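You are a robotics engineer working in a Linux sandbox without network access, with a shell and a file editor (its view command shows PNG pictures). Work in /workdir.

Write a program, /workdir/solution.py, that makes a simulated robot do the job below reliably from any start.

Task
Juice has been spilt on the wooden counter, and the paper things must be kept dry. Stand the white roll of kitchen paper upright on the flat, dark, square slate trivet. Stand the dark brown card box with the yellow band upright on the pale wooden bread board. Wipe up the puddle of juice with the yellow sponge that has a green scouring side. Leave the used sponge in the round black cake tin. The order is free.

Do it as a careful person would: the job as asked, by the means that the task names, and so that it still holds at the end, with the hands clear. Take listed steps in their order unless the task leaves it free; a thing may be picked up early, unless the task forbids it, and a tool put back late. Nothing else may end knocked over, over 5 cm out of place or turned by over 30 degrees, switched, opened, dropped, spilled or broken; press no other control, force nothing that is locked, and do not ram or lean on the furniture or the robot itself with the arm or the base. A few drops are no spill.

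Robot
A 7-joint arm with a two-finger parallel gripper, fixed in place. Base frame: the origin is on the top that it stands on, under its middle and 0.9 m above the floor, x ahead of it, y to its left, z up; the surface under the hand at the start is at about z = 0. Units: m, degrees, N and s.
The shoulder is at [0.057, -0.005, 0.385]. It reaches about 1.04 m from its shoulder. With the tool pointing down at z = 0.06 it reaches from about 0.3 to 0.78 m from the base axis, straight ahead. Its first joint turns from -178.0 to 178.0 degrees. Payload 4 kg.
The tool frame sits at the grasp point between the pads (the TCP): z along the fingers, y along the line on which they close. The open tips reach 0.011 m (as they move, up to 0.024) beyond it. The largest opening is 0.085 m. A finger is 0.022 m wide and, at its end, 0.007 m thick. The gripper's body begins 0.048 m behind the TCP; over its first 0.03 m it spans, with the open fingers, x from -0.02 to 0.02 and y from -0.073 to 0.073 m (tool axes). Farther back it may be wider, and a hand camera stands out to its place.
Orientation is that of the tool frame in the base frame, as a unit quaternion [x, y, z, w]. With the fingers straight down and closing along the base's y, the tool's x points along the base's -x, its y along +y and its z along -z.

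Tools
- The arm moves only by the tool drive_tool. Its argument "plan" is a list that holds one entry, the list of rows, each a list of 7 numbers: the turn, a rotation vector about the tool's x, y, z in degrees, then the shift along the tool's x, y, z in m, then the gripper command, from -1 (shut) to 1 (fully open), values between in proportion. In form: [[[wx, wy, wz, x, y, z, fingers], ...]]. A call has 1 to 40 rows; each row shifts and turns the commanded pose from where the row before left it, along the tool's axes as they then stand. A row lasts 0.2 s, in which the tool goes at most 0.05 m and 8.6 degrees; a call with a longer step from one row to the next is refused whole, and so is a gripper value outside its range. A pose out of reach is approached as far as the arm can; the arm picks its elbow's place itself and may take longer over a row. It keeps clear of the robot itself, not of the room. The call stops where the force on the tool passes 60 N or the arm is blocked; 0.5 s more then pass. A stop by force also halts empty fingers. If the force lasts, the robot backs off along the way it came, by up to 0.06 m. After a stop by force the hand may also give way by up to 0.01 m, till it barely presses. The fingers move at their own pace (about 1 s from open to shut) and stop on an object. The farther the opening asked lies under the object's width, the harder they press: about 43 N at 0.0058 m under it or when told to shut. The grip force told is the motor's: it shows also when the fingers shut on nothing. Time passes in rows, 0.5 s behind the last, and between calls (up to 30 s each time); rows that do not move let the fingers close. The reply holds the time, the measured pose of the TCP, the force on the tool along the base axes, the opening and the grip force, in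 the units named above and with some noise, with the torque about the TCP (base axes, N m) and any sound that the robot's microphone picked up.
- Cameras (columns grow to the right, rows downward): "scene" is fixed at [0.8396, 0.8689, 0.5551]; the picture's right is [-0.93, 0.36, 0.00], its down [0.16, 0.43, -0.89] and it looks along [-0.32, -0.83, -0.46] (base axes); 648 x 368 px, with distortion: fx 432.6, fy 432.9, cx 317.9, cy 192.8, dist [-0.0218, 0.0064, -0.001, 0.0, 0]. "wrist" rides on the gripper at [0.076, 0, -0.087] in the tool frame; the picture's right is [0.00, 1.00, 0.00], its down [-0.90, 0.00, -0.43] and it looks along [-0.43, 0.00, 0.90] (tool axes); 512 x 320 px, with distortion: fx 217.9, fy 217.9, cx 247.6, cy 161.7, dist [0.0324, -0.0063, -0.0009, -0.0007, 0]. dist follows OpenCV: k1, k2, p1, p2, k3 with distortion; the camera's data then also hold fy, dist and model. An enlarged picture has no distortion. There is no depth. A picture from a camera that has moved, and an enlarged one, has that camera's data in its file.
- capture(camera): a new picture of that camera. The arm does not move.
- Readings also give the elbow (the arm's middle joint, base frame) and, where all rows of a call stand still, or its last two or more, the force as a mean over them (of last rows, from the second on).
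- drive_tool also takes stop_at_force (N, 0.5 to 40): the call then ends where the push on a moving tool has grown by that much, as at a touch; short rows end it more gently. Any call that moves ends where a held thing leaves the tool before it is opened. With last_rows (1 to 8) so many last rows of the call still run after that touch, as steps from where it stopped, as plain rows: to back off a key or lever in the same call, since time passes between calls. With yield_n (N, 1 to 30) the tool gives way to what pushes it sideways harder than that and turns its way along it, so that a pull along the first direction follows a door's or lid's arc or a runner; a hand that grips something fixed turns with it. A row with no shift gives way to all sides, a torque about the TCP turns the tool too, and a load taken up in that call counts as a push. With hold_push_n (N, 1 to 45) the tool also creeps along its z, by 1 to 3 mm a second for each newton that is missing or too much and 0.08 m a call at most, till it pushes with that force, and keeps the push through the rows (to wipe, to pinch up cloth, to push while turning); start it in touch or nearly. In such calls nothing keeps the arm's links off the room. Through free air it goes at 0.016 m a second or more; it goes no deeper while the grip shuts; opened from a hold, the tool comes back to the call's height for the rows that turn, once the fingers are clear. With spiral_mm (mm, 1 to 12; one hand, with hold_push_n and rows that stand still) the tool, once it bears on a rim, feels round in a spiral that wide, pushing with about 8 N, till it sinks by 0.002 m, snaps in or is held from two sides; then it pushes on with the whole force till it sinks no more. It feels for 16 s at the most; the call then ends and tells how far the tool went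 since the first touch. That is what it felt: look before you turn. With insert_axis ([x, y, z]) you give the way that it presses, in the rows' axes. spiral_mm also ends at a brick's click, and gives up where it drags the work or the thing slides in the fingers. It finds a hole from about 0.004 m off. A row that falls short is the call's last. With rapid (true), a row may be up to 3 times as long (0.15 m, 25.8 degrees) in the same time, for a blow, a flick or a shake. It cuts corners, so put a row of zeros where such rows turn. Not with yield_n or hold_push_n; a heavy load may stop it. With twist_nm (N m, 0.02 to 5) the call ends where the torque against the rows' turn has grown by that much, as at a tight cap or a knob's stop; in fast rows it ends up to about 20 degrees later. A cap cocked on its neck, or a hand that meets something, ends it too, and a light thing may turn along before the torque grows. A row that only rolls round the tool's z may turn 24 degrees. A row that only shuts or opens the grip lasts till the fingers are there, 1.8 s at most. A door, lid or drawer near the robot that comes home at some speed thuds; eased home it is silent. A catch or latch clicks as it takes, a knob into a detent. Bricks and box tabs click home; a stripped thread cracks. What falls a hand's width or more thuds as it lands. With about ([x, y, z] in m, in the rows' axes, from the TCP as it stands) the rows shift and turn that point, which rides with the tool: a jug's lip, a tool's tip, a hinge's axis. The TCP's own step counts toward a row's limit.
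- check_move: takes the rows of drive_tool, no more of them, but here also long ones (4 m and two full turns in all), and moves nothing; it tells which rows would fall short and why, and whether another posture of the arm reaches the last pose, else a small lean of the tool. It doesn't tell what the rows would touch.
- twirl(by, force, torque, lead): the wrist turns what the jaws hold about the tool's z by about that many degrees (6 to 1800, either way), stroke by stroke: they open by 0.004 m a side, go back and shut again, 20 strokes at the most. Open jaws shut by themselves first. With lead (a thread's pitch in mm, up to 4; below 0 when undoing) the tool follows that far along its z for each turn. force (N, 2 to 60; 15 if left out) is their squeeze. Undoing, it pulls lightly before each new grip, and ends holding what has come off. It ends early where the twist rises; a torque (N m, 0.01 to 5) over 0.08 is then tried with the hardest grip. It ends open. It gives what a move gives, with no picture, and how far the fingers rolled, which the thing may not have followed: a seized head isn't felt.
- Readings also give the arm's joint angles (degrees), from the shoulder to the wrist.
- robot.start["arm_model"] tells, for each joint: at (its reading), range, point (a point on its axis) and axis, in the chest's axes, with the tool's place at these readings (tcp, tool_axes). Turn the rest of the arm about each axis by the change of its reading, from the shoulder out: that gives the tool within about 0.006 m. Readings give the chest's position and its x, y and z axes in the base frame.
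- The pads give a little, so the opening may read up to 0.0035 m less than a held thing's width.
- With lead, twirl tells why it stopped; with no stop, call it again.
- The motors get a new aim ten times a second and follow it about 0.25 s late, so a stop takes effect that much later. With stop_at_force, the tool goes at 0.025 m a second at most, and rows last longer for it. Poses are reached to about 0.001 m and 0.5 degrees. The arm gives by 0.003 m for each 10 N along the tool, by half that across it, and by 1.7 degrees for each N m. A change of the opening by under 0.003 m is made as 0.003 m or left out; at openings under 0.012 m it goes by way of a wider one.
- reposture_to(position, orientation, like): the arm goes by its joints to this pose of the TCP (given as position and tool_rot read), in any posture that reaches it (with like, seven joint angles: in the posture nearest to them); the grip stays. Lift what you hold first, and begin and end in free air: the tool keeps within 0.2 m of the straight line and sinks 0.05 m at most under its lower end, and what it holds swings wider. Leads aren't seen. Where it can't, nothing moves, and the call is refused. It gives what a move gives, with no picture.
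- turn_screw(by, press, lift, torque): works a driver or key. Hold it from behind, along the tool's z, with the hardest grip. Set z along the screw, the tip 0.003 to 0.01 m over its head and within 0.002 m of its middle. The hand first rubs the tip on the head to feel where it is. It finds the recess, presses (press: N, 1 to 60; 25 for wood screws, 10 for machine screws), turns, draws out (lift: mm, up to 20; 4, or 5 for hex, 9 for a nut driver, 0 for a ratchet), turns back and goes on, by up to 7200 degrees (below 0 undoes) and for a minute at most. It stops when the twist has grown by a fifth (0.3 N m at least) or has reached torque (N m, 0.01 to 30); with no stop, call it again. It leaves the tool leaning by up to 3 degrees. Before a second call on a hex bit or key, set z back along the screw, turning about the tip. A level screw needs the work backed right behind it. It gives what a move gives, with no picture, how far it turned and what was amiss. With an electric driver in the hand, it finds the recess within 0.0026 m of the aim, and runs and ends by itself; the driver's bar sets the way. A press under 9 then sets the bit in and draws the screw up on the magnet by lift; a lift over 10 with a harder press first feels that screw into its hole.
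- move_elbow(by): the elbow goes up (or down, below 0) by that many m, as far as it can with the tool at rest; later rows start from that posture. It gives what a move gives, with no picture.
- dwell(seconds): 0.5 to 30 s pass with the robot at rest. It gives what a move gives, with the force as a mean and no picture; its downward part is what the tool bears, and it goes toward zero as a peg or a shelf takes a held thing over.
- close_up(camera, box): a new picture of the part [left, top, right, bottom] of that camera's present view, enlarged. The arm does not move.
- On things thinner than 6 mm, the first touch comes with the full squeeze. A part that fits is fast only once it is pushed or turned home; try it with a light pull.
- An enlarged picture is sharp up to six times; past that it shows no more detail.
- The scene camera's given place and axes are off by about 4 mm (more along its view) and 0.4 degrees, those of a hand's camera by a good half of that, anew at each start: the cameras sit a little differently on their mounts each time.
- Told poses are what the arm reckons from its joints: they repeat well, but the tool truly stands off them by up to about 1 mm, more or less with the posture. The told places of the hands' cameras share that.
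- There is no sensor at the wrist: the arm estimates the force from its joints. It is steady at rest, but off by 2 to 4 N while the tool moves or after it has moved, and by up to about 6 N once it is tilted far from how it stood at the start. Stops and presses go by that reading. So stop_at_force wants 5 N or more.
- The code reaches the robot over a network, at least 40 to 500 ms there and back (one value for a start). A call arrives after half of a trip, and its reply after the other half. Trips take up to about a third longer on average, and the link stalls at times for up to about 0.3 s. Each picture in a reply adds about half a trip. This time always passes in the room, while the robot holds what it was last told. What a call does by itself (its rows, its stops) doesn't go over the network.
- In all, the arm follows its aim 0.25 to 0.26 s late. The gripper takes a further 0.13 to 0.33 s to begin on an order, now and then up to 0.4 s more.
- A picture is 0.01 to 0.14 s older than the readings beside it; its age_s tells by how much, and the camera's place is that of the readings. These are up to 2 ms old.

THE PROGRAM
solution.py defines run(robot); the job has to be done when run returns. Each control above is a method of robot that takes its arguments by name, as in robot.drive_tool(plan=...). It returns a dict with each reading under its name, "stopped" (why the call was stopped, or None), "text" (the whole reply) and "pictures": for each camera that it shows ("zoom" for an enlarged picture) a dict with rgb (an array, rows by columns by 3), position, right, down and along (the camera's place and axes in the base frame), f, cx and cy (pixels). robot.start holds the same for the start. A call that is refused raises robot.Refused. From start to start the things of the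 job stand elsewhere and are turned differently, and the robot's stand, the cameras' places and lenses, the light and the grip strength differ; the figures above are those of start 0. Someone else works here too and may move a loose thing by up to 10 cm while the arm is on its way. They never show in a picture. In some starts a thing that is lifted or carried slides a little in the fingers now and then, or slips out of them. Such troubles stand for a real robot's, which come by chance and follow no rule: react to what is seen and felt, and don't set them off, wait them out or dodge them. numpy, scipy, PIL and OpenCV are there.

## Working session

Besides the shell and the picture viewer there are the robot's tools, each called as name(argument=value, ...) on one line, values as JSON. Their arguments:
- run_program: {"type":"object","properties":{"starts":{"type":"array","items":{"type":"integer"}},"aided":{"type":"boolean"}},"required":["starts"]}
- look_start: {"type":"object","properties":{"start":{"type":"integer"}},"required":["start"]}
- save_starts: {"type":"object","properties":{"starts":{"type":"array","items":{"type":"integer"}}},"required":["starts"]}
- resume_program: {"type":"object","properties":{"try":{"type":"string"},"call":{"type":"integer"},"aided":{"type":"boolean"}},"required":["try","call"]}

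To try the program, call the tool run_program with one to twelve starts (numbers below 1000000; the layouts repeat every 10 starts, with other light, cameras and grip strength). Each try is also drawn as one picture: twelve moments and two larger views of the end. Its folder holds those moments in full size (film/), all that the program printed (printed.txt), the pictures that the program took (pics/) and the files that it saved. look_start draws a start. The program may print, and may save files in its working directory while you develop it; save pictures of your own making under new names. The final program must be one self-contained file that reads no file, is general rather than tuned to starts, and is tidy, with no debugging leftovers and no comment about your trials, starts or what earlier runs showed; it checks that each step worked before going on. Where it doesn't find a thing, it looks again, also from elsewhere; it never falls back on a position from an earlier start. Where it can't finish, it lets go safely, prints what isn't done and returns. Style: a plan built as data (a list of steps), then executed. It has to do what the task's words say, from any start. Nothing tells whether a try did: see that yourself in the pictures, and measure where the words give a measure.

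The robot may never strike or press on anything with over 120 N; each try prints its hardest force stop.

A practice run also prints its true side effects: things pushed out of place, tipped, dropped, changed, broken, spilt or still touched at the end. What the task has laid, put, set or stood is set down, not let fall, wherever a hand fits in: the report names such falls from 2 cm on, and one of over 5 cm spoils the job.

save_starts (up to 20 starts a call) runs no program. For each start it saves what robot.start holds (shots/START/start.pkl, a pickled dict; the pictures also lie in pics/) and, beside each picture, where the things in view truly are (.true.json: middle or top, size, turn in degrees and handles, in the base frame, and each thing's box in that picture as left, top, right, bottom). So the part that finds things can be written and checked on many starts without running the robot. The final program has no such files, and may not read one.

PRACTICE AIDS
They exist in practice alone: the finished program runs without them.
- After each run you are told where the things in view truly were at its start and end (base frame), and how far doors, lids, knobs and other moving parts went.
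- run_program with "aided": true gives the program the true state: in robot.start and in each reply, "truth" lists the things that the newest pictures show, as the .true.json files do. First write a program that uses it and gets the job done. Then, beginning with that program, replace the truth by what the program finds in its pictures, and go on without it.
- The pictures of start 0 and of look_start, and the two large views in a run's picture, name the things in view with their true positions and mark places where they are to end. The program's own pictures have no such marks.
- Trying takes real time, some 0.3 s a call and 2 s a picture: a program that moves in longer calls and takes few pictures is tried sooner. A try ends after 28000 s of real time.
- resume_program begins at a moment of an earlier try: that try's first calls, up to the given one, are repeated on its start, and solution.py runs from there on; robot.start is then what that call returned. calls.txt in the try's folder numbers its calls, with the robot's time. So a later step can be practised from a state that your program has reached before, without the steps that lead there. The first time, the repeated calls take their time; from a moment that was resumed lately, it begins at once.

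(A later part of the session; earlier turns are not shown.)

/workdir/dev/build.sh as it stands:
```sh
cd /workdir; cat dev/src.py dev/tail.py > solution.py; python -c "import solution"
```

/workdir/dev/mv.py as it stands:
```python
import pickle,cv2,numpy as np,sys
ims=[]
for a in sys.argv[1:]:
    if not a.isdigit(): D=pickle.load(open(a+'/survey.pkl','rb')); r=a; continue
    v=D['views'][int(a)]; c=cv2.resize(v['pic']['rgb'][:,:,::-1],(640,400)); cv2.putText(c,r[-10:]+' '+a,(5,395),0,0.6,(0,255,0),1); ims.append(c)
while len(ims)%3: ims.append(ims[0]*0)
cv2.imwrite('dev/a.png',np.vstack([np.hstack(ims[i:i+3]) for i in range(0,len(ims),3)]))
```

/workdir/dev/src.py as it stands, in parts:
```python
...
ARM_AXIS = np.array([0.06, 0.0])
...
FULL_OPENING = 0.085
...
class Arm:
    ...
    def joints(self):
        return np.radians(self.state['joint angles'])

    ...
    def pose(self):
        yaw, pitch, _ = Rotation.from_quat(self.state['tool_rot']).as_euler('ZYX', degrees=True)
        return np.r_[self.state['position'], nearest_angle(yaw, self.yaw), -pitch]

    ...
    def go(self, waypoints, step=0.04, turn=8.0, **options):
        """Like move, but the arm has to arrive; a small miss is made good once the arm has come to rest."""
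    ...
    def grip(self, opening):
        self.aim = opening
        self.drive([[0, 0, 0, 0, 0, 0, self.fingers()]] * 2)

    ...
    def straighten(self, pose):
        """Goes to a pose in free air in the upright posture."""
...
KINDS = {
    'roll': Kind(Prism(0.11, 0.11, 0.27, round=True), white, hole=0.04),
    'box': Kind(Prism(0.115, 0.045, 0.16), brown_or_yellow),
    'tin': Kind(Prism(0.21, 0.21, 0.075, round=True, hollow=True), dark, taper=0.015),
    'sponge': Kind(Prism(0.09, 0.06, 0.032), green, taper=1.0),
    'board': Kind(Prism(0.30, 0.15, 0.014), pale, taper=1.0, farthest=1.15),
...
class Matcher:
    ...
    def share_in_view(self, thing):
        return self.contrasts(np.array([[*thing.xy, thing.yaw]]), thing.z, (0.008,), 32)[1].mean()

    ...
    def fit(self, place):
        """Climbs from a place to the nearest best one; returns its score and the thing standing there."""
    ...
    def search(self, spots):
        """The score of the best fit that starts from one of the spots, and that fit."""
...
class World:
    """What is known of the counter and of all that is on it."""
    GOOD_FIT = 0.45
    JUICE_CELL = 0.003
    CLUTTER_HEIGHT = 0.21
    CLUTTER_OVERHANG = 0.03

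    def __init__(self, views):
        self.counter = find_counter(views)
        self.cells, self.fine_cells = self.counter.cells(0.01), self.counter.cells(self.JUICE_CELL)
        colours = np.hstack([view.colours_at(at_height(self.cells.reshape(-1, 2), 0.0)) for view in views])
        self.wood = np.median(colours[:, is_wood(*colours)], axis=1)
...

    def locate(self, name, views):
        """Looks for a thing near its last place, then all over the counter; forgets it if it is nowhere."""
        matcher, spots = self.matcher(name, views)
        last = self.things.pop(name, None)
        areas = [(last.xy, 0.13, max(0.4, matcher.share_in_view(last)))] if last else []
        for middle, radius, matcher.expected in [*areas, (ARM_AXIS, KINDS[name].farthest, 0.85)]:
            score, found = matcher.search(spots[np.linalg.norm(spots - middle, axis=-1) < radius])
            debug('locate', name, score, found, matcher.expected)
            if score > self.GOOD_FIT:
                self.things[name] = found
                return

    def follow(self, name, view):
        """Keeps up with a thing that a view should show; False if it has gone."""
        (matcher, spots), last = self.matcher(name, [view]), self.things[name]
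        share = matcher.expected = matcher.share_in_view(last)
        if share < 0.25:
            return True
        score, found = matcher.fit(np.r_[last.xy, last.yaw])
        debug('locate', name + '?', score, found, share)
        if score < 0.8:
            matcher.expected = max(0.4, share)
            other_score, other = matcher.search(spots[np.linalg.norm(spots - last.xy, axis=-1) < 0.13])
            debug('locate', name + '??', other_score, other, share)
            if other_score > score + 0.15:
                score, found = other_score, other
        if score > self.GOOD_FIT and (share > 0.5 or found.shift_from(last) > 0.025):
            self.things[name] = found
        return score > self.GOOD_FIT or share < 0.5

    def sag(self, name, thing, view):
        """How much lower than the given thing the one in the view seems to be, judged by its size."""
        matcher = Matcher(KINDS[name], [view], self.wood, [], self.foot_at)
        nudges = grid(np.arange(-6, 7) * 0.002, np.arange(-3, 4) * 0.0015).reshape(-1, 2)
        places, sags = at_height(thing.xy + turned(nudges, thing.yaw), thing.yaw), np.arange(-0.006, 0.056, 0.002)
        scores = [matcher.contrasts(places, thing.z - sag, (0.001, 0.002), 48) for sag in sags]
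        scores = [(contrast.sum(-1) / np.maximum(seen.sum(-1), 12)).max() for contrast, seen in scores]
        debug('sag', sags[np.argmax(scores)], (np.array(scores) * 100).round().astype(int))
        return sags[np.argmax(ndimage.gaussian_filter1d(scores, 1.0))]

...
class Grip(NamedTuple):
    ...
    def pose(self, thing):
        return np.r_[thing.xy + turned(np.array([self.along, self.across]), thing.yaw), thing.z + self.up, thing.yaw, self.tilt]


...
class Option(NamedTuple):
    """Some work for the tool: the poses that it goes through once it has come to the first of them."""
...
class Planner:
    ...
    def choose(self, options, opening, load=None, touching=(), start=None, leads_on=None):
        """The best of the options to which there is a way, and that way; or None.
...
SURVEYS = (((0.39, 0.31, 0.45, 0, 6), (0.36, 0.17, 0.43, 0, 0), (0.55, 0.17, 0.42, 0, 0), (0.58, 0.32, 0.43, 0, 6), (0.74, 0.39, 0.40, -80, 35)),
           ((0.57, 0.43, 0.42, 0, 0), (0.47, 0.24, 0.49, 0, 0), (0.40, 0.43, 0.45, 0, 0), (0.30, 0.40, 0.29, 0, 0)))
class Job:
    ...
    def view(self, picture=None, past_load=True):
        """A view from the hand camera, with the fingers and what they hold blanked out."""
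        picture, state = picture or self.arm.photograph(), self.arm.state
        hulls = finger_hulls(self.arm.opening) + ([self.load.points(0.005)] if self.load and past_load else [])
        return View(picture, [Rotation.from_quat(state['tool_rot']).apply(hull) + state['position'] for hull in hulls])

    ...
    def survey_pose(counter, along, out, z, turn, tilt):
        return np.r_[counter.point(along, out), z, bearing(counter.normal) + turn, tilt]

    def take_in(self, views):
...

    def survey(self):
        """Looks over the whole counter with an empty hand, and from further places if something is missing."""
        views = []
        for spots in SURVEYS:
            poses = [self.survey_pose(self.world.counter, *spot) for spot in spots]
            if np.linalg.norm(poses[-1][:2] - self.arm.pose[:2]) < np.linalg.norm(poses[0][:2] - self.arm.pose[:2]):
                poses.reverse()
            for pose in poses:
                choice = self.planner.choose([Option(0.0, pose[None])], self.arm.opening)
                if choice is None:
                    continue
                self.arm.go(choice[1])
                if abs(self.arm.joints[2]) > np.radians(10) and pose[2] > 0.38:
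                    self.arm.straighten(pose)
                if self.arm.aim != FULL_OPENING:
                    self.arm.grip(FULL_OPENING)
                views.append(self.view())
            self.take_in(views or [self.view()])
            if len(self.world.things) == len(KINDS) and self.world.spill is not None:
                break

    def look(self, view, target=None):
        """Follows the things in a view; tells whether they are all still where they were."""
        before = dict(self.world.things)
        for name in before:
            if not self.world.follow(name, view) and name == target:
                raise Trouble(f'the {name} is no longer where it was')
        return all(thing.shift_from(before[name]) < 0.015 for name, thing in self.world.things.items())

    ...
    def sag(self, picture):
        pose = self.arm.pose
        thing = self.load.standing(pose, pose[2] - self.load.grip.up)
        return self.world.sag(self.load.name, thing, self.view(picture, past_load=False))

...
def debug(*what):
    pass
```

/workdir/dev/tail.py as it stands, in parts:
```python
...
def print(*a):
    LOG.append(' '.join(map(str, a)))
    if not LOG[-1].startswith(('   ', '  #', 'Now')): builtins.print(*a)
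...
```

run_program(starts=[2,9,10,13,14,16,17,18], aided=true)

```text
start 2: the program ran to its end; ended at 256 s after 123 calls; force stops 0; side effects: none; picture: runs/014_start2/film.png
truly, at the start (base frame, m): kitchen roll middle [0.568, 0.427, 0.135], turned -135.0 degrees; trivet middle [0.7, 0.318, 0.004], turned -135.0 degrees; chicory box middle [0.296, 0.225, 0.08], turned -57.0 degrees; bread board middle [0.676, 0.675, 0.007], turned -138.0 degrees; sponge middle [0.426, 0.34, 0.016]; cake tin middle [0.379, -0.003, 0.038], turned -128.0 degrees; apple juice bottle stopper middle [0.17, -0.212, 0.266], turned -135.0 degrees; apple juice bottle middle [0.17, -0.212, 0.128], turned -135.0 degrees
truly, at the end (base frame, m): kitchen roll middle [0.702, 0.32, 0.143], turned -153.0 degrees; trivet middle [0.7, 0.318, 0.004], turned -135.0 degrees; chicory box middle [0.678, 0.678, 0.094], turned -132.0 degrees; bread board middle [0.676, 0.675, 0.007], turned -138.0 degrees; sponge middle [0.382, 0.007, 0.02]; cake tin middle [0.379, -0.003, 0.038], turned -128.0 degrees; toaster lever middle [0.834, 0.551, 0.125], slid to -0.0 (shut 0.0, open 0.076); toaster browning dial middle [0.757, 0.432, 0.038], turned to 100.0 degrees (shut 0.0, open 250.0); toaster middle [0.856, 0.574, 0.095], turned -45.0 degrees
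truly, parts that move: toaster lever slides from 0 (shut) to 76 (open) mm: -0 at the start, -0 to -0 on the way, -0 at the end; toaster browning dial turns from 0 (shut) to 250 (open) degrees: 100 at the start, 100 to 100 on the way, 100 at the end; toaster cancel button slides from 0 (shut) to 2 (open) mm: -0 at the start, -0 to -0 on the way, -0 at the end; apple juice bottle wire bail turns from 0 (shut) to 105 (open) degrees: 0 at the start, 0 to 0 on the way, 0 at the end
All done.
cpu 17

start 9: the program ran to its end; ended at 373 s after 175 calls; force stops 0; side effects: none; picture: runs/014_start9/film.png
truly, at the start (base frame, m): kitchen roll middle [0.63, -0.037, 0.135], turned 6.0 degrees; trivet middle [0.67, -0.22, 0.004], turned 180.0 degrees; chicory box middle [0.52, -0.245, 0.08], turned 121.0 degrees; bread board middle [0.97, 0.104, 0.007], turned -180.0 degrees; sponge middle [0.399, 0.162, 0.016]; cake tin middle [0.333, -0.126, 0.038], turned 2.0 degrees; apple juice bottle stopper middle [-0.08, -0.22, 0.266], turned 180.0 degrees; apple juice bottle middle [-0.08, -0.22, 0.128], turned 180.0 degrees
truly, at the end (base frame, m): kitchen roll middle [0.664, -0.217, 0.143], turned 4.0 degrees; trivet middle [0.67, -0.22, 0.004], turned 180.0 degrees; chicory box middle [0.967, 0.107, 0.094], turned 7.0 degrees; bread board middle [0.97, 0.104, 0.007], turned -180.0 degrees; sponge middle [0.343, -0.119, 0.02]; cake tin middle [0.333, -0.126, 0.038], turned 2.0 degrees; toaster lever middle [0.93, -0.15, 0.125], slid to -0.0 (shut 0.0, open 0.076); toaster middle [0.961, -0.15, 0.095], turned -90.0 degrees
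truly, parts that move: toaster browning dial turns from 0 (shut) to 250 (open) degrees: 100 at the start, 100 to 100 on the way, 100 at the end; toaster cancel button slides from 0 (shut) to 2 (open) mm: -0 at the start, -0 to -0 on the way, -0 at the end; toaster lever slides from 0 (shut) to 76 (open) mm: -0 at the start, -0 to -0 on the way, -0 at the end
  Trouble: the box has slid in the fingers
All done.
cpu 25

start 10: the program ran to its end; ended at 231 s after 118 calls; force stops 0; side effects: none; picture: runs/014_start10/film.png
truly, at the start (base frame, m): kitchen roll middle [0.504, 0.0, 0.135], turned 180.0 degrees; trivet middle [0.52, -0.17, 0.004], turned 180.0 degrees; chicory box middle [0.253, 0.151, 0.08], turned 89.0 degrees; bread board middle [0.776, 0.165, 0.007], turned 169.0 degrees; sponge middle [0.341, 0.133, 0.016]; cake tin middle [0.3, -0.17, 0.038], turned -180.0 degrees
truly, at the end (base frame, m): kitchen roll middle [0.521, -0.17, 0.143], turned 174.0 degrees; trivet middle [0.52, -0.17, 0.004], turned -180.0 degrees; chicory box middle [0.777, 0.168, 0.094], turned -167.0 degrees; bread board middle [0.776, 0.165, 0.007], turned 170.0 degrees; cake tin middle [0.3, -0.17, 0.038], turned 180.0 degrees; toaster lever middle [0.78, -0.1, 0.125], slid to -0.0 (shut 0.0, open 0.076); toaster middle [0.811, -0.1, 0.095], turned -90.0 degrees
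truly, parts that move: toaster lever slides from 0 (shut) to 76 (open) mm: -0 at the start, -0 to -0 on the way, -0 at the end; toaster browning dial turns from 0 (shut) to 250 (open) degrees: 100 at the start, 100 to 100 on the way, 100 at the end; toaster cancel button slides from 0 (shut) to 2 (open) mm: -0 at the start, -0 to -0 on the way, -0 at the end
All done.
cpu 17

start 13: the program ran to its end; ended at 316 s after 150 calls; force stops 0; side effects: none; picture: runs/014_start13/film.png
truly, at the start (base frame, m): kitchen roll middle [0.604, -0.1, 0.135], turned 180.0 degrees; trivet middle [0.559, -0.283, 0.004], turned -172.0 degrees; chicory box middle [0.45, 0.049, 0.08], turned 46.0 degrees; bread board middle [0.922, 0.056, 0.007], turned -21.0 degrees; sponge middle [0.29, 0.059, 0.016]; cake tin middle [0.259, -0.206, 0.038], turned 119.0 degrees; toaster browning dial middle [0.741, -0.23, 0.038], turned to 100.0 degrees (shut 0.0, open 250.0)
truly, at the end (base frame, m): kitchen roll middle [0.558, -0.282, 0.143], turned -166.0 degrees; trivet middle [0.559, -0.283, 0.004], turned -172.0 degrees; chicory box middle [0.916, 0.058, 0.094], turned 4.0 degrees; bread board middle [0.922, 0.056, 0.007], turned -21.0 degrees; sponge middle [0.268, -0.184, 0.02]; cake tin middle [0.259, -0.206, 0.038], turned 119.0 degrees; toaster lever middle [0.88, -0.2, 0.125], slid to -0.0 (shut 0.0, open 0.076); toaster middle [0.911, -0.2, 0.095], turned -90.0 degrees; toaster browning dial middle [0.741, -0.23, 0.038], turned to 100.0 degrees (shut 0.0, open 250.0)
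truly, parts that move: toaster browning dial turns from 0 (shut) to 250 (open) degrees: 100 at the start, 100 to 100 on the way, 100 at the end; toaster lever slides from 0 (shut) to 76 (open) mm: -0 at the start, -0 to -0 on the way, -0 at the end; toaster cancel button slides from 0 (shut) to 2 (open) mm: -0 at the start, -0 to -0 on the way, -0 at the end; apple juice bottle wire bail turns from 0 (shut) to 105 (open) degrees: 0 at the start, 0 to 0 on the way, 0 at the end
All done.
cpu 24

start 14: the program ran to its end; ended at 246 s after 119 calls; force stops 0; side effects: none; picture: runs/014_start14/film.png
truly, at the start (base frame, m): kitchen roll middle [0.537, -0.005, 0.135], turned 11.0 degrees; trivet middle [0.57, -0.17, 0.004], turned 180.0 degrees; chicory box middle [0.344, 0.025, 0.08], turned 142.0 degrees; bread board middle [0.862, 0.135, 0.007], turned -27.0 degrees; sponge middle [0.413, 0.16, 0.016]; cake tin middle [0.35, -0.17, 0.038], turned -180.0 degrees; toaster browning dial middle [0.691, -0.13, 0.038], turned to 100.0 degrees (shut 0.0, open 250.0); toaster lever middle [0.83, -0.1, 0.125], slid to -0.0 (shut 0.0, open 0.076); toaster middle [0.861, -0.1, 0.095], turned -90.0 degrees
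truly, at the end (base frame, m): kitchen roll middle [0.567, -0.164, 0.143], turned 5.0 degrees; trivet middle [0.57, -0.17, 0.004], turned 180.0 degrees; chicory box middle [0.861, 0.141, 0.094], turned -5.0 degrees; bread board middle [0.862, 0.135, 0.007], turned -27.0 degrees; sponge middle [0.347, -0.168, 0.02]; cake tin middle [0.35, -0.17, 0.038], turned 180.0 degrees; toaster lever middle [0.83, -0.1, 0.125], slid to -0.0 (shut 0.0, open 0.076); toaster middle [0.861, -0.1, 0.095], turned -90.0 degrees; toaster browning dial middle [0.691, -0.13, 0.038], turned to 100.0 degrees (shut 0.0, open 250.0)
truly, parts that move: toaster browning dial turns from 0 (shut) to 250 (open) degrees: 100 at the start, 100 to 100 on the way, 100 at the end; toaster lever slides from 0 (shut) to 76 (open) mm: -0 at the start, -0 to -0 on the way, -0 at the end; toaster cancel button slides from 0 (shut) to 2 (open) mm: -0 at the start, -0 to -0 on the way, -0 at the end
All done.
cpu 18

start 16: the program ran to its end; ended at 244 s after 119 calls; force stops 0; side effects: none; picture: runs/014_start16/film.png
truly, at the start (base frame, m): kitchen roll middle [0.604, -0.05, 0.135], turned 180.0 degrees; trivet middle [0.642, -0.218, 0.004], turned 93.0 degrees; chicory box middle [0.297, -0.024, 0.08], turned -94.0 degrees; bread board middle [0.846, 0.094, 0.007], turned 157.0 degrees; sponge middle [0.41, 0.01, 0.016]; cake tin middle [0.4, -0.22, 0.038], turned 180.0 degrees
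truly, at the end (base frame, m): kitchen roll middle [0.645, -0.217, 0.143], turned 176.0 degrees; trivet middle [0.642, -0.218, 0.004], turned 93.0 degrees; chicory box middle [0.847, 0.099, 0.094], turned 173.0 degrees; bread board middle [0.846, 0.094, 0.007], turned 157.0 degrees; cake tin middle [0.4, -0.22, 0.038], turned 180.0 degrees; toaster lever middle [0.88, -0.15, 0.125], slid to -0.0 (shut 0.0, open 0.076); toaster middle [0.911, -0.15, 0.095], turned -90.0 degrees
truly, parts that move: toaster lever slides from 0 (shut) to 76 (open) mm: -0 at the start, -0 to -0 on the way, -0 at the end; toaster browning dial turns from 0 (shut) to 250 (open) degrees: 100 at the start, 100 to 100 on the way, 100 at the end; toaster cancel button slides from 0 (shut) to 2 (open) mm: -0 at the start, -0 to -0 on the way, -0 at the end
All done.
cpu 18

start 17: the program ran to its end; ended at 309 s after 147 calls; force stops 0; side effects: none; picture: runs/014_start17/film.png
truly, at the start (base frame, m): kitchen roll middle [0.704, -0.1, 0.135], turned 180.0 degrees; trivet middle [0.72, -0.27, 0.004], turned 180.0 degrees; chicory box middle [0.319, -0.067, 0.08], turned 117.0 degrees; bread board middle [1.037, 0.061, 0.007], turned -12.0 degrees; sponge middle [0.453, -0.066, 0.016]; cake tin middle [0.5, -0.27, 0.038], turned 180.0 degrees
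truly, at the end (base frame, m): kitchen roll middle [0.72, -0.267, 0.143], turned 158.0 degrees; trivet middle [0.72, -0.27, 0.004], turned 180.0 degrees; chicory box middle [1.019, 0.066, 0.094], turned 4.0 degrees; bread board middle [1.037, 0.061, 0.007], turned -12.0 degrees; sponge middle [0.5, -0.269, 0.02]; cake tin middle [0.5, -0.27, 0.038], turned 180.0 degrees; toaster lever middle [0.98, -0.2, 0.125], slid to -0.0 (shut 0.0, open 0.076); toaster middle [1.011, -0.2, 0.095], turned -90.0 degrees; toaster browning dial middle [0.841, -0.23, 0.038], turned to 100.0 degrees (shut 0.0, open 250.0)
truly, parts that move: toaster browning dial turns from 0 (shut) to 250 (open) degrees: 100 at the start, 100 to 100 on the way, 100 at the end; toaster cancel button slides from 0 (shut) to 2 (open) mm: -0 at the start, -0 to -0 on the way, -0 at the end; toaster lever slides from 0 (shut) to 76 (open) mm: -0 at the start, -0 to -0 on the way, -0 at the end
All done.
cpu 21

start 18: the program ran to its end; ended at 330 s after 146 calls; force stops 0; side effects: none; picture: runs/014_start18/film.png
truly, at the start (base frame, m): kitchen roll middle [0.414, 0.44, 0.135], turned 137.0 degrees; trivet middle [0.559, 0.318, 0.004], turned -135.0 degrees; chicory box middle [0.245, 0.388, 0.08], turned -56.0 degrees; bread board middle [0.528, 0.797, 0.007], turned -139.0 degrees; sponge middle [0.079, 0.264, 0.016]; cake tin middle [0.403, 0.163, 0.038], turned -135.0 degrees; toaster browning dial middle [0.616, 0.432, 0.038], turned to 100.0 degrees (shut 0.0, open 250.0)
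truly, at the end (base frame, m): kitchen roll middle [0.557, 0.32, 0.143], turned 137.0 degrees; trivet middle [0.559, 0.318, 0.004], turned -135.0 degrees; chicory box middle [0.526, 0.797, 0.094], turned -121.0 degrees; bread board middle [0.528, 0.797, 0.007], turned -139.0 degrees; sponge middle [0.402, 0.162, 0.02]; cake tin middle [0.403, 0.163, 0.038], turned -135.0 degrees
truly, parts that move: toaster browning dial turns from 0 (shut) to 250 (open) degrees: 100 at the start, 100 to 100 on the way, 100 at the end; toaster lever slides from 0 (shut) to 76 (open) mm: -0 at the start, -0 to -0 on the way, -0 at the end; toaster cancel button slides from 0 (shut) to 2 (open) mm: -0 at the start, -0 to -0 on the way, -0 at the end
All done.
cpu 29
```

```bash
cd /workdir && grep -B14 -A16 'Trouble' runs/014_start9/log.txt | cut -c1-250; for d in runs/014*; do echo $d $(grep -E '^    sag' $d/log.txt | awk '{printf "%.0f ", $2*1000}'); done; for s in 10 16; do grep picture runs/014_start$s/log.txt | tail -4; done
```

```text
    choose 200 0.1626140781481485 [ 0.935  0.105  0.216  6.838 35.   ] Grip(along=-0.036, across=0, up=0.137, tilt=35, cost=0.35) [[ 0.51  -0.044  0.171 -4.818 35.   ] [ 0.739 -0.017  0.173  1.01  35.   ] [ 0.935  0.105  0.175  6.838 35.   ] [ 0.935 
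  #77 drive t=164 [0.5103, -0.0458, 0.2386] [-10.9, 20.7, -5.5, 135.2, -7.1, -10.6, 9.0] F [-0.8, 1.5, 1.8] op 0.0751 0.1  
  #78 picture 26 [(' roll', [0.664, -0.217, 0.143], 4.0, 0), ('y box', [0.547, -0.05, 0.08], -5.0, 0), ('ponge', [0.399, 0.162, 0.016], None, None)]
    locate box? 1.00 (1.00) [  0.55   -0.047   0.    175.182]
    locate board? 0.89 (0.28) [0.975 0.11  0.    0.306]
    locate trivet? 0.99 (0.66) [ 0.672 -0.215  0.     0.   ]
  #79 drive t=165 [0.5139, -0.0443, 0.2028] [-11.6, 27.7, -6.8, 136.9, -6.1, -19.8, 8.2] F [-1.6, 1.3, 2.1] op 0.0751 0.1  
  #80 drive t=169 [0.5145, -0.0441, 0.1354] [-11.3, 41.3, -6.6, 138.4, -4.6, -34.8, 7.6] F [-1.4, 1.7, 1.9] op 0.0751 0.0  
  #81 drive t=171 [0.5141, -0.0443, 0.1359] [-11.4, 41.3, -6.7, 138.6, -4.5, -35.2, 7.5] F [-1.7, 1.4, 2.0] op 0.0456 39.7  
  #82 picture 27 [(' roll', [0.664, -0.217, 0.143], 4.0, 0), ('y box', [0.548, -0.049, 0.08], -5.0, 1), ('ponge', [0.399, 0.162, 0.016], None, None)]
    sag 0.004 [52 54 57 68 83 89 76 73 61 51 48 38 37 36 33 36 36 32 33 33 30 26 18 11  6  2  0  0  0  0  0]
  #83 drive t=174 [0.5148, -0.0443, 0.171] [-10.9, 33.7, -6.2, 137.3, -5.8, -25.5, 7.9] F [-1.6, 1.9, -0.5] op 0.0439 38.9  
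  #84 picture 28 [(' roll', [0.664, -0.217, 0.143], 4.0, 0), ('y box', [0.543, -0.047, 0.09], -5.0, 2), ('ponge', [0.399, 0.162, 0.016], None, None)]
    sag 0.028000000000000004 [26 28 29 30 27 21 16 18 25 44 59 55 57 56 53 65 76 82 77 78 72 70 61 47 48 45 43 47 47 43 31]
  Trouble: the box has slid in the fingers
  #85 drive t=176 [0.515, -0.0444, 0.1614] [-11.4, 35.8, -6.6, 137.8, -5.0, -28.4, 7.5] F [-0.8, 1.1, 0.6] op 0.0439 38.9 stopped in row 4: the force on the tool changed by as much as was aske 
    touch [ 0.515 -0.044  0.161 -4.874 34.94 ]
  #86 drive t=177 [0.515, -0.0445, 0.1614] [-11.4, 35.8, -6.6, 137.8, -5.0, -28.5, 7.5] F [-0.3, 1.0, 1.2] op 0.0751 0.2  
  #87 drive t=180 [0.5155, -0.0444, 0.2257] [-11.1, 23.3, -5.9, 135.2, -6.1, -13.4, 7.8] F [-1.2, 0.1, 0.8] op 0.0751 0.1  
  #88 drive t=181 [0.5149, -0.0443, 0.2761] [-9.8, 14.8, -4.1, 131.7, -6.7, -1.4, 8.1] F [-0.6, 1.1, 1.0] op 0.0751 0.1  
    choose 1 0.0 [ 0.45 -0.02  0.45 90.    6.  ] None [[ 0.515 -0.044  0.316 -5.007 34.938] [ 0.482 -0.032  0.383 42.497 20.469] [ 0.45  -0.02   0.45  90.     6.   ] [ 0.45  -0.02   0.45  90.     6.   ]]
  #89 drive t=187 [0.4508, -0.0196, 0.4505] [-28.4, 13.2, -26.9, 85.1, 0.1, 83.4, 92.0] F [-0.6, 0.5, 1.5] op 0.0751 0.1  
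  #90 repos t=189 [0.45, -0.02, 0.4506] [-8.0, 11.2, -0.4, 85.9, -5.8, 83.7, 98.1] F [0.5, -0.2, 1.5] op 0.0751 0.0  
  #91 drive t=190 [0.45, -0.02, 0.4506] [-8.1, 11.2, -0.4, 85.9, -5.7, 83.7, 98.1] F [0.5, -0.2, 1.4] op 0.0853 0.0  
  #92 picture 29 [(' roll', [0.664, -0.217, 0.143], 4.0, 0), ('y box', [0.542, -0.047, 0.08], -5.0, 0), ('ponge', [0.399, 0.162, 0.016], None, None)]
    choose 1 0.0 [ 0.42 -0.16  0.43 90.    0.  ] None [[ 0.45  -0.02   0.451 89.67   5.757] [ 0.435 -0.09   0.44  89.835  2.878] [ 0.42  -0.16   0.43  90.     0.   ] [ 0.42  -0.16   0.43  90.     0.   ]]
  #93 drive t=193 [0.4217, -0.1592, 0.4286] [-19.9, 11.9, 5.5, 88.8, -1.6, 79.6, 116.1] F [-0.7, 0.1, 1.1] op 0.0853 0.2  
  #94 picture 30 [(' roll', [0.664, -0.217, 0.143], 4.0, 0), ('y box', [0.542, -0.047, 0.08], -5.0, 0), ('ponge', [0.399, 0.162, 0.016], None, None)]
    choose 1 0.0 [ 0.61 -0.16  0.42 90.    0.  ] None [[ 0.422 -0.159  0.429 90.486  0.486] [ 0.516 -0.16   0.424 90.243  0.243] [ 0.61  -0.16   0.42  90.     0.   ] [ 0.61  -0.16   0.42  90.     0.   ]]
  #95 drive t=197 [0.6095, -0.1617, 0.4209] [-14.8, 37.9, 4.0, 49.6, -2.3, 92.6, 107.8] F [-0.2, 1.3, 0.5] op 0.0853 0.0  
  #96 picture 31 [(' roll', [0.664, -0.217, 0.143], 4.0, 0), ('y box', [0.542, -0.047, 0.08], -5.0, 0), ('ponge', [0.399, 0.162, 0.016], None, None)]
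runs/014_start10 2 4 4 4 4 4
runs/014_start13 4 6 12 6 6 8 8 14
runs/014_start14 4 4 4 4 4 4 2
runs/014_start16 2 4 4 4 2 2
runs/014_start17 8 8 6 10 4 6 4 6 4
runs/014_start18 10 10 8 6 8 6 8
runs/014_start2 6 4 6 4 6 4
runs/014_start9 0 2 8 6 4 28 4 4 4 4 4
  #111 picture 37 [(' roll', [0.521, -0.17, 0.143], 174.0, 0), ('y box', [0.777, 0.168, 0.094], -167.0, 0), ('ponge', [0.3, -0.173, 0.02], None, None)]
  #113 picture 38 [(' roll', [0.521, -0.17, 0.143], 174.0, 0), ('y box', [0.777, 0.168, 0.094], -167.0, 0), ('ponge', [0.3, -0.173, 0.02], None, None)]
  #115 picture 39 [(' roll', [0.521, -0.17, 0.143], 174.0, 0), ('y box', [0.777, 0.168, 0.094], -167.0, 0), ('ponge', [0.3, -0.173, 0.02], None, None)]
  #118 picture 40 [(' roll', [0.521, -0.17, 0.143], 174.0, 0), ('y box', [0.777, 0.168, 0.094], -167.0, 0), ('ponge', [0.3, -0.173, 0.02], None, None)]
  #112 picture 37 [(' roll', [0.645, -0.217, 0.143], 176.0, 0), ('y box', [0.847, 0.099, 0.094], 173.0, 0), ('ponge', [0.402, -0.222, 0.02], None, None)]
  #114 picture 38 [(' roll', [0.645, -0.217, 0.143], 176.0, 0), ('y box', [0.847, 0.099, 0.094], 173.0, 0), ('ponge', [0.402, -0.222, 0.02], None, None)]
  #116 picture 39 [(' roll', [0.645, -0.217, 0.143], 176.0, 0), ('y box', [0.847, 0.099, 0.094], 173.0, 0), ('ponge', [0.402, -0.222, 0.02], None, None)]
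  #119 picture 40 [(' roll', [0.645, -0.217, 0.143], 176.0, 0), ('y box', [0.847, 0.099, 0.094], 173.0, 0), ('ponge', [0.402, -0.222, 0.02], None, None)]
```

```bash
cd /workdir && cat > dev/sc.py <<'E'
import sys,re,collections,numpy as np
D=collections.defaultdict(list)
for d in sys.argv[1:]:
    pic=''
    for l in open(d+'/log.txt'):
        m=re.search(r'picture (\d+)',l)
        if m: pic=m.group(1)
        m=re.match(r'\s+locate (\S+) ([\d.-]+) \(([\d.]+)\) (.*)',l)
        if m: D[m.group(1)].append((float(m.group(2)),float(m.group(3)),d.split('/')[-1]+':'+pic,m.group(4)))
for k in sorted(D):
    v=sorted(D[k]); print(k,len(v),'pct',np.percentile([x[0] for x in v],[0,5,25,50]).round(2))
    for x in v[:4]:
        if x[0]<0.62: print('     ',x)
E
python dev/sc.py runs/014*
```

```text
board 38 pct [0.55 0.56 0.65 0.7 ]
      (0.55, 0.85, '014_start18:5', '[ 0.526  0.8    0.    40.573]')
      (0.55, 1.0, '014_start18:23', '[ 0.526  0.8    0.    40.573]')
      (0.56, 1.0, '014_start18:13', '[ 0.526  0.8    0.    40.573]')
      (0.58, 0.81, '014_start17:36', '[  1.039   0.064   0.    168.014]')
board? 47 pct [0.   0.36 0.7  0.83]
      (0.0, 0.25, '014_start18:28', '[ 0.53   0.799  0.    43.132]')
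      (0.1, 0.28, '014_start17:30', '[  1.041   0.059   0.    168.854]')
      (0.35, 0.34, '014_start10:20', '[  0.779   0.164   0.    169.16 ]')
      (0.37, 0.28, '014_start13:29', '[  0.921   0.055   0.    158.625]')
board?? 20 pct [0.23 0.27 0.36 0.66]
      (0.23, 0.34, '014_start10:20', '[  0.705   0.243   0.    108.549]')
      (0.27, 0.25, '014_start18:28', '[  0.475   0.834   0.    136.868]')
      (0.27, 0.28, '014_start13:29', '[  0.869   0.075   0.    158.854]')
      (0.28, 0.28, '014_start17:30', '[1.151 0.07  0.    2.552]')
box 38 pct [0.57 0.67 0.76 0.86]
      (0.57, 1.0, '014_start13:35', '[0.914 0.056 0.014 5.979]')
box? 35 pct [0.05 0.61 0.86 0.95]
      (0.05, 1.0, '014_start9:8', '[ 0.453 -0.289  0.    34.719]')
      (0.39, 0.41, '014_start9:7', '[  0.509  -0.25    0.    116.648]')
box?? 6 pct [0.7  0.71 0.73 0.74]
roll 40 pct [0.   0.66 0.77 0.78]
      (0.0, 0.4, '014_start18:45', 'None')
      (0.37, 0.85, '014_start18:45', '[0.657 0.514 0.    0.   ]')
roll? 8 pct [0.98 0.98 0.99 0.99]
sponge 39 pct [0.   0.79 1.   1.  ]
      (0.0, 0.4, '014_start18:45', 'None')
      (0.0, 0.85, '014_start18:45', 'None')
sponge? 31 pct [0.95 0.96 1.   1.  ]
tin 39 pct [0.   0.57 0.66 0.68]
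      (0.0, 0.4, '014_start18:45', 'None')
      (0.21, 0.85, '014_start18:45', '[0.75  0.464 0.    0.   ]')
      (0.61, 1.0, '014_start16:13', '[ 0.402 -0.216  0.     0.   ]')
tin? 67 pct [0.36 0.6  0.78 0.9 ]
      (0.36, 0.53, '014_start13:44', '[ 0.267 -0.208  0.     0.   ]')
      (0.53, 0.56, '014_start13:45', '[ 0.269 -0.191  0.     0.   ]')
      (0.59, 0.5, '014_start10:35', '[ 0.299 -0.168  0.     0.   ]')
      (0.6, 0.25, '014_start17:25', '[ 0.504 -0.262  0.     0.   ]')
tin?? 22 pct [0.39 0.41 0.55 0.66]
      (0.39, 0.25, '014_start17:25', '[ 0.504 -0.262  0.     0.   ]')
      (0.41, 0.25, '014_start14:34', '[ 0.365 -0.153  0.     0.   ]')
      (0.5, 0.25, '014_start10:33', '[ 0.297 -0.171  0.     0.   ]')
      (0.51, 0.56, '014_start13:45', '[ 0.268 -0.189  0.     0.   ]')
trivet 38 pct [0.57 0.88 0.95 0.96]
      (0.57, 0.4, '014_start18:45', '[ 0.675  0.346  0.    44.944]')
trivet? 68 pct [0.25 0.45 0.85 0.97]
      (0.25, 0.53, '014_start10:35', '[ 0.515 -0.167  0.    -2.561]')
      (0.28, 0.59, '014_start17:45', '[ 0.712 -0.267  0.     0.   ]')
      (0.37, 0.62, '014_start14:36', '[ 0.565 -0.167  0.     0.472]')
      (0.42, 0.28, '014_start17:17', '[ 0.717 -0.263  0.     0.944]')
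trivet?? 13 pct [0.29 0.31 0.35 0.53]
      (0.29, 0.28, '014_start17:17', '[ 0.717 -0.263  0.     0.539]')
      (0.32, 0.25, '014_start2:34', '[ 0.703  0.321  0.    46.495]')
      (0.33, 0.59, '014_start17:45', '[ 0.631 -0.27   0.     3.033]')
      (0.35, 0.53, '014_start10:35', '[ 0.456 -0.166  0.     0.472]')
```

```bash
cd /workdir && grep -A12 -E 'picture (7|8) ' runs/014_start9/log.txt | grep -E 'locate|picture|choose' | cut -c1-200; echo; grep -B22 -A22 'picture 45 ' runs/014_start18/log.txt | cut -c1-260; python dev/mv.py runs/014_start9 7 8 28 runs/014_start13 44 45 35
```

```text
  #23 picture 7 [(' roll', [0.646, -0.125, 0.166], 8.0, 1), ('y box', [0.52, -0.245, 0.08], 121.0, 0), ('ponge', [0.399, 0.162, 0.016], None, None)]
    locate box? 0.39 (0.41) [  0.509  -0.25    0.    116.648]
    locate box?? 0.83 (0.41) [ 0.435 -0.28   0.    47.473]
    locate tin? 0.95 (0.69) [ 0.342 -0.122  0.     0.   ]
    choose 189 0.05752355290779662 [ 0.631 -0.213  0.315 85.427  0.   ] Grip(along=0, across=0.037, up=0.262, tilt=0.0, cost=np.float64(0.05752355290779662)) [[ 0.611 -0.122  0.294 87.894 -0.168] [ 0.
  #25 picture 8 [(' roll', [0.667, -0.216, 0.166], 6.0, 0), ('y box', [0.52, -0.245, 0.08], 121.0, 0), ('ponge', [0.399, 0.162, 0.016], None, None)]
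    locate box? 0.05 (1.00) [ 0.453 -0.289  0.    34.719]
    locate box?? 0.73 (1.00) [  0.521  -0.241   0.    120.698]
    locate tin? 0.99 (0.50) [ 0.344 -0.123  0.     0.   ]
    locate trivet? 0.99 (0.47) [ 0.67  -0.217  0.     0.   ]
    choose 189 0.05752355290779662 [ 0.631 -0.213  0.315 85.427  0.   ] Grip(along=0, across=0.037, up=0.262, tilt=0.0, cost=np.float64(0.05752355290779662)) [[ 0.631 -0.213  0.294 85.542  0.09 ] [ 0.
  #27 picture 9 [(' roll', [0.667, -0.216, 0.166], 6.0, 0), ('y box', [0.52, -0.245, 0.08], 121.0, 0), ('ponge', [0.399, 0.162, 0.016], None, None)]
    locate box? 0.74 (0.97) [  0.522  -0.241   0.    120.698]
    locate box?? 0.74 (0.97) [  0.522  -0.241   0.    120.698]
    locate tin? 0.99 (0.50) [ 0.344 -0.122  0.     0.   ]
    locate trivet? 0.98 (0.47) [ 0.67  -0.217  0.     0.   ]

  #126 picture 42 [(' roll', [0.557, 0.32, 0.143], 137.0, 0), ('y box', [0.526, 0.797, 0.094], -121.0, 0), ('ponge', [0.39, 0.365, 0.219], None, None)]
  #127 drive t=285 [0.3946, 0.2674, 0.182] [16.4, 38.2, -32.8, 106.8, 29.1, 43.6, 38.3] F [-0.8, -0.7, -1.0] op 0.0468 5.2  
  #128 picture 43 [(' roll', [0.557, 0.32, 0.143], 137.0, 0), ('y box', [0.526, 0.797, 0.094], -121.0, 0), ('ponge', [0.396, 0.263, 0.163], None, None)]
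    locate trivet? 0.98 (0.44) [ 0.557  0.321  0.    44.944]
  #129 drive t=291 [0.402, 0.1664, 0.1284] [9.3, 39.1, -23.0, 118.4, 31.1, 28.3, 30.3] F [-1.4, 0.0, -0.6] op 0.0468 4.7  
  #130 picture 44 [(' roll', [0.557, 0.32, 0.143], 137.0, 0), ('y box', [0.526, 0.797, 0.094], -121.0, 0), ('ponge', [0.402, 0.161, 0.11], None, None)]
    locate tin? 0.73 (0.50) [0.404 0.162 0.    0.   ]
    locate tin?? 0.73 (0.50) [0.404 0.162 0.    0.   ]
    locate trivet? 0.79 (0.28) [ 0.554  0.321  0.    45.956]
    locate trivet?? 0.55 (0.28) [ 0.555  0.32   0.    45.888]
  #131 drive t=298 [0.403, 0.1667, 0.0344] [18.3, 51.2, -10.3, 118.8, 38.1, 13.1, 23.8] F [-0.9, -0.8, 2.0] op 0.0468 6.1 stopped in row 26: the force on the tool changed by as much as was ask 
    touch [ 0.403  0.167  0.034 85.866 -0.   ]
  #132 drive t=300 [0.4027, 0.1666, 0.0333] [18.5, 51.3, -10.0, 118.9, 37.9, 12.7, 23.4] F [-0.6, -0.1, 0.0] op 0.0822 0.0  
  #133 drive t=301 [0.403, 0.1669, 0.0745] [14.7, 45.8, -15.5, 119.3, 35.9, 19.1, 26.0] F [-0.8, 1.3, 0.1] op 0.0822 0.0  
    choose 1 0.0 [  0.277   0.334   0.45  135.      6.   ] None None
    choose 1 0.0 [  0.355   0.214   0.43  135.      0.   ] None None
    choose 1 0.0 [  0.49    0.348   0.42  135.      0.   ] None None
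    choose 1 0.0 [  0.405   0.475   0.43  135.      6.   ] None None
    choose 1 0.0 [ 0.468  0.638  0.4   55.    35.   ] None [[ 0.403  0.167  0.294 86.028  0.089] [ 0.436  0.403  0.347 70.514 17.545] [ 0.468  0.638  0.4   55.    35.   ] [ 0.468  0.638  0.4   55.    35.   ]]
  #134 drive t=309 [0.471, 0.6368, 0.3985] [48.9, 41.7, -19.1, 59.1, 20.6, 46.9, -14.0] F [0.5, 0.2, -1.0] op 0.0822 0.0  
  #135 repos t=312 [0.4688, 0.6375, 0.4001] [57.9, 40.0, 0.3, 59.7, 1.5, 45.5, -3.4] F [-1.2, -0.4, -0.1] op 0.0822 0.2  
  #136 drive t=313 [0.4684, 0.6385, 0.4] [58.0, 40.1, 0.4, 59.5, 1.5, 45.6, -3.5] F [-0.1, -0.8, 0.4] op 0.0849 0.1  
  #137 picture 45 [(' roll', [0.557, 0.32, 0.143], 137.0, 0), ('y box', [0.526, 0.797, 0.094], -121.0, 0), ('ponge', [0.402, 0.162, 0.02], None, None)]
    locate roll 0.00 (0.40) None
    locate roll 0.37 (0.85) [0.657 0.514 0.    0.   ]
    locate box 0.86 (1.00) [ 0.526  0.795  0.014 62.989]
    locate tin 0.00 (0.40) None
    locate tin 0.21 (0.85) [0.75  0.464 0.    0.   ]
    locate sponge 0.00 (0.40) None
    locate sponge 0.00 (0.85) None
    locate board 0.67 (0.78) [ 0.527  0.802  0.    41.108]
    locate trivet 0.57 (0.40) [ 0.675  0.346  0.    44.944]
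    choose 1 0.0 [  0.32    0.546   0.42  135.      0.   ] None [[  0.468   0.638   0.4    54.839  34.945] [  0.394   0.592   0.41   94.92   17.473] [  0.32    0.546   0.42  135.      0.   ] [  0.32    0.546   0.42  135.      0.   ]]
  #138 drive t=318 [0.3196, 0.5455, 0.42] [59.4, 45.2, -17.0, 37.5, 12.5, 98.5, 65.5] F [-1.2, 0.9, 0.1] op 0.0849 0.0  
  #139 repos t=320 [0.32, 0.5463, 0.4202] [64.2, 44.1, -0.4, 38.0, 0.2, 97.7, 70.5] F [-1.4, 0.2, -0.6] op 0.0849 0.0  
  #140 picture 46 [(' roll', [0.557, 0.32, 0.143], 137.0, 0), ('y box', [0.526, 0.797, 0.094], -121.0, 0), ('ponge', [0.402, 0.162, 0.02], None, None)]
    choose 1 0.0 [  0.384   0.341   0.49  135.      0.   ] None [[  0.32    0.546   0.42  134.972   0.044] [  0.352   0.444   0.455 134.986   0.022] [  0.384   0.341   0.49  135.      0.   ] [  0.384   0.341   0.49  135.      0.   ]]
  #141 drive t=323 [0.3833, 0.3404, 0.4902] [45.2, 21.8, -1.6, 63.8, 0.4, 94.4, 88.4] F [-1.1, 0.8, -1.1] op 0.0849 0.2  
  #142 picture 47 [(' roll', [0.557, 0.32, 0.143], 137.0, 0), ('y box', [0.526, 0.797, 0.094], -121.0, 0), ('ponge', [0.402, 0.162, 0.02], None, None)]
    choose 1 0.0 [  0.2     0.426   0.45  135.      0.   ] None [[  0.383   0.34    0.49  135.078   0.256] [  0.292   0.383   0.47  135.039   0.128] [  0.2     0.426   0.45  135.      0.   ] [  0.2     0.426   0.45  135.      0.   ]]
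  #143 drive t=326 [0.1994, 0.4267, 0.4488] [67.3, 19.2, -6.7, 75.4, 2.4, 85.7, 61.1] F [-1.0, 0.5, -0.4] op 0.0849 0.0  
  #144 picture 48 [(' roll', [0.557, 0.32, 0.143], 137.0, 0), ('y box', [0.526, 0.797, 0.094], -121.0, 0), ('ponge', [0.402, 0.162, 0.02], None, None)]
    choose 1 0.0 [  0.15    0.334   0.29  135.      0.   ] None [[  0.199   0.427   0.449 134.972  -0.15 ] [  0.175   0.38    0.389 134.986  -0.075] [  0.15    0.334   0.33  135.      0.   ] [  0.15    0.334   0.29  135.      0.   ]]
  #145 drive t=329 [0.1512, 0.3338, 0.2896] [69.3, 14.0, -6.4, 114.2, 2.0, 52.1, 58.1] F [-0.6, 0.8, 0.1] op 0.0849 0.0  
  #146 picture 49 [(' roll', [0.557, 0.32, 0.143], 137.0, 0), ('y box', [0.526, 0.797, 0.094], -121.0, 0), ('ponge', [0.402, 0.162, 0.02], None, None)]
```

View /workdir/dev/a.png

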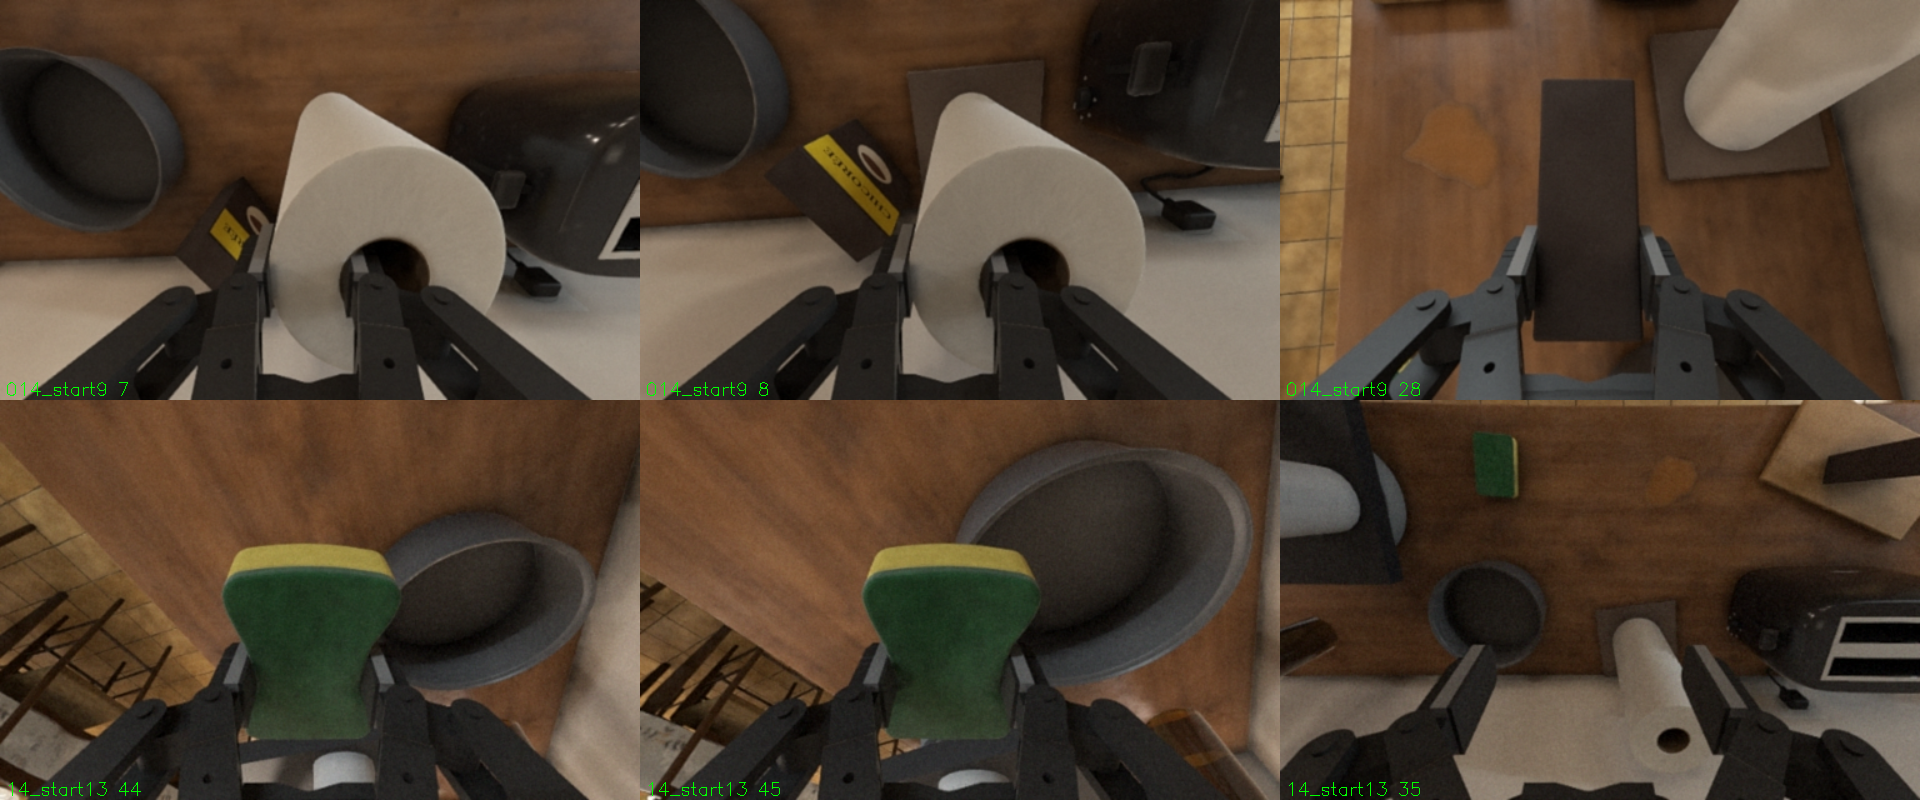

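```bash
cd /workdir && python - <<'E'
s=open('dev/src.py').read()
def rep(a,b):
    global s
    assert s.count(a)==1,(s.count(a),a)
    s=s.replace(a,b)
a=s.index('    def locate(self, name, views):'); b=s.index('    def sag(self, name, thing, view):')
s=s[:a]+'''    def locate(self, name, views):
        """Looks for a thing near its last place, then all over the counter; forgets it if it is nowhere."""
        matcher, spots = self.matcher(name, views)
        areas = [(ARM_AXIS, KINDS[name].farthest, 0.85)]
        if name in self.things:
            share = matcher.share_in_view(self.things[name])
            if share < 0.25:
                return
            areas.insert(0, (self.things.pop(name).xy, 0.13, max(0.6, share)))
        for middle, radius, matcher.expected in areas:
            score, found = matcher.search(spots[np.linalg.norm(spots - middle, axis=-1) < radius])
            debug('locate', name, score, found, matcher.expected)
            if score > self.FAIR_FIT:
                self.things[name] = found
                return

    def follow(self, name, view):
        """Keeps up with a thing from a single view; False if it has plainly gone."""
        (matcher, spots), last = self.matcher(name, [view]), self.things[name]
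        share = matcher.expected = matcher.share_in_view(last)
        if share < 0.25:
            return True
        score, found = matcher.fit(np.r_[last.xy, last.yaw])
        debug('locate', name + '?', score, found, share)
        if score > self.GOOD_FIT and share > 0.5:
            self.things[name] = found
        if score < 0.8:
            matcher.expected = max(0.6, share)
            other_score, other = matcher.search(spots[np.linalg.norm(spots - last.xy, axis=-1) < 0.13])
            debug('locate', name + '??', other_score, other, share)
            if other_score > max(self.GOOD_FIT, score + 0.15):
                score, self.things[name] = other_score, other
        return score > self.POOR_FIT or share < 0.6

'''+s[b:]
rep("    GOOD_FIT = 0.45\n","    POOR_FIT, FAIR_FIT, GOOD_FIT = 0.3, 0.45, 0.6\n")
a=s.index('    def survey(self):'); b=s.index('    def look(self, view, target=None):')
s=s[:a]+'''    def survey(self):
        """Looks over the whole counter with an empty hand, and from further places if something is missing."""
        arm, views = self.arm, []
        for spots in SURVEYS:
            poses = [self.survey_pose(self.world.counter, *spot) for spot in spots]
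            if np.linalg.norm(poses[-1][:2] - arm.pose[:2]) < np.linalg.norm(poses[0][:2] - arm.pose[:2]):
                poses.reverse()
            options = [Option(10.0 * rank, pose[None]) for rank, pose in enumerate(poses)]
            while choice := self.planner.choose(options, arm.opening):
                visited, way = choice
                options = [option for option in options if option is not visited]
                arm.go(way)
                if abs(arm.joints[2]) > np.radians(10) and arm.pose[2] > 0.38:
                    arm.straighten(way[-1])
                if arm.aim != FULL_OPENING:
                    arm.grip(FULL_OPENING)
                views.append(self.view())
            self.take_in(views or [self.view()])
            if len(self.world.things) == len(KINDS) and self.world.spill is not None:
                break

'''+s[b:]
open('dev/src.py','w').write(s)
E
sh dev/build.sh; (timeout 3000 python dev/fake.py 1 7 > /tmp/fake1.txt 2>&1 &) ; sleep 1
```

```text
(no output)
```

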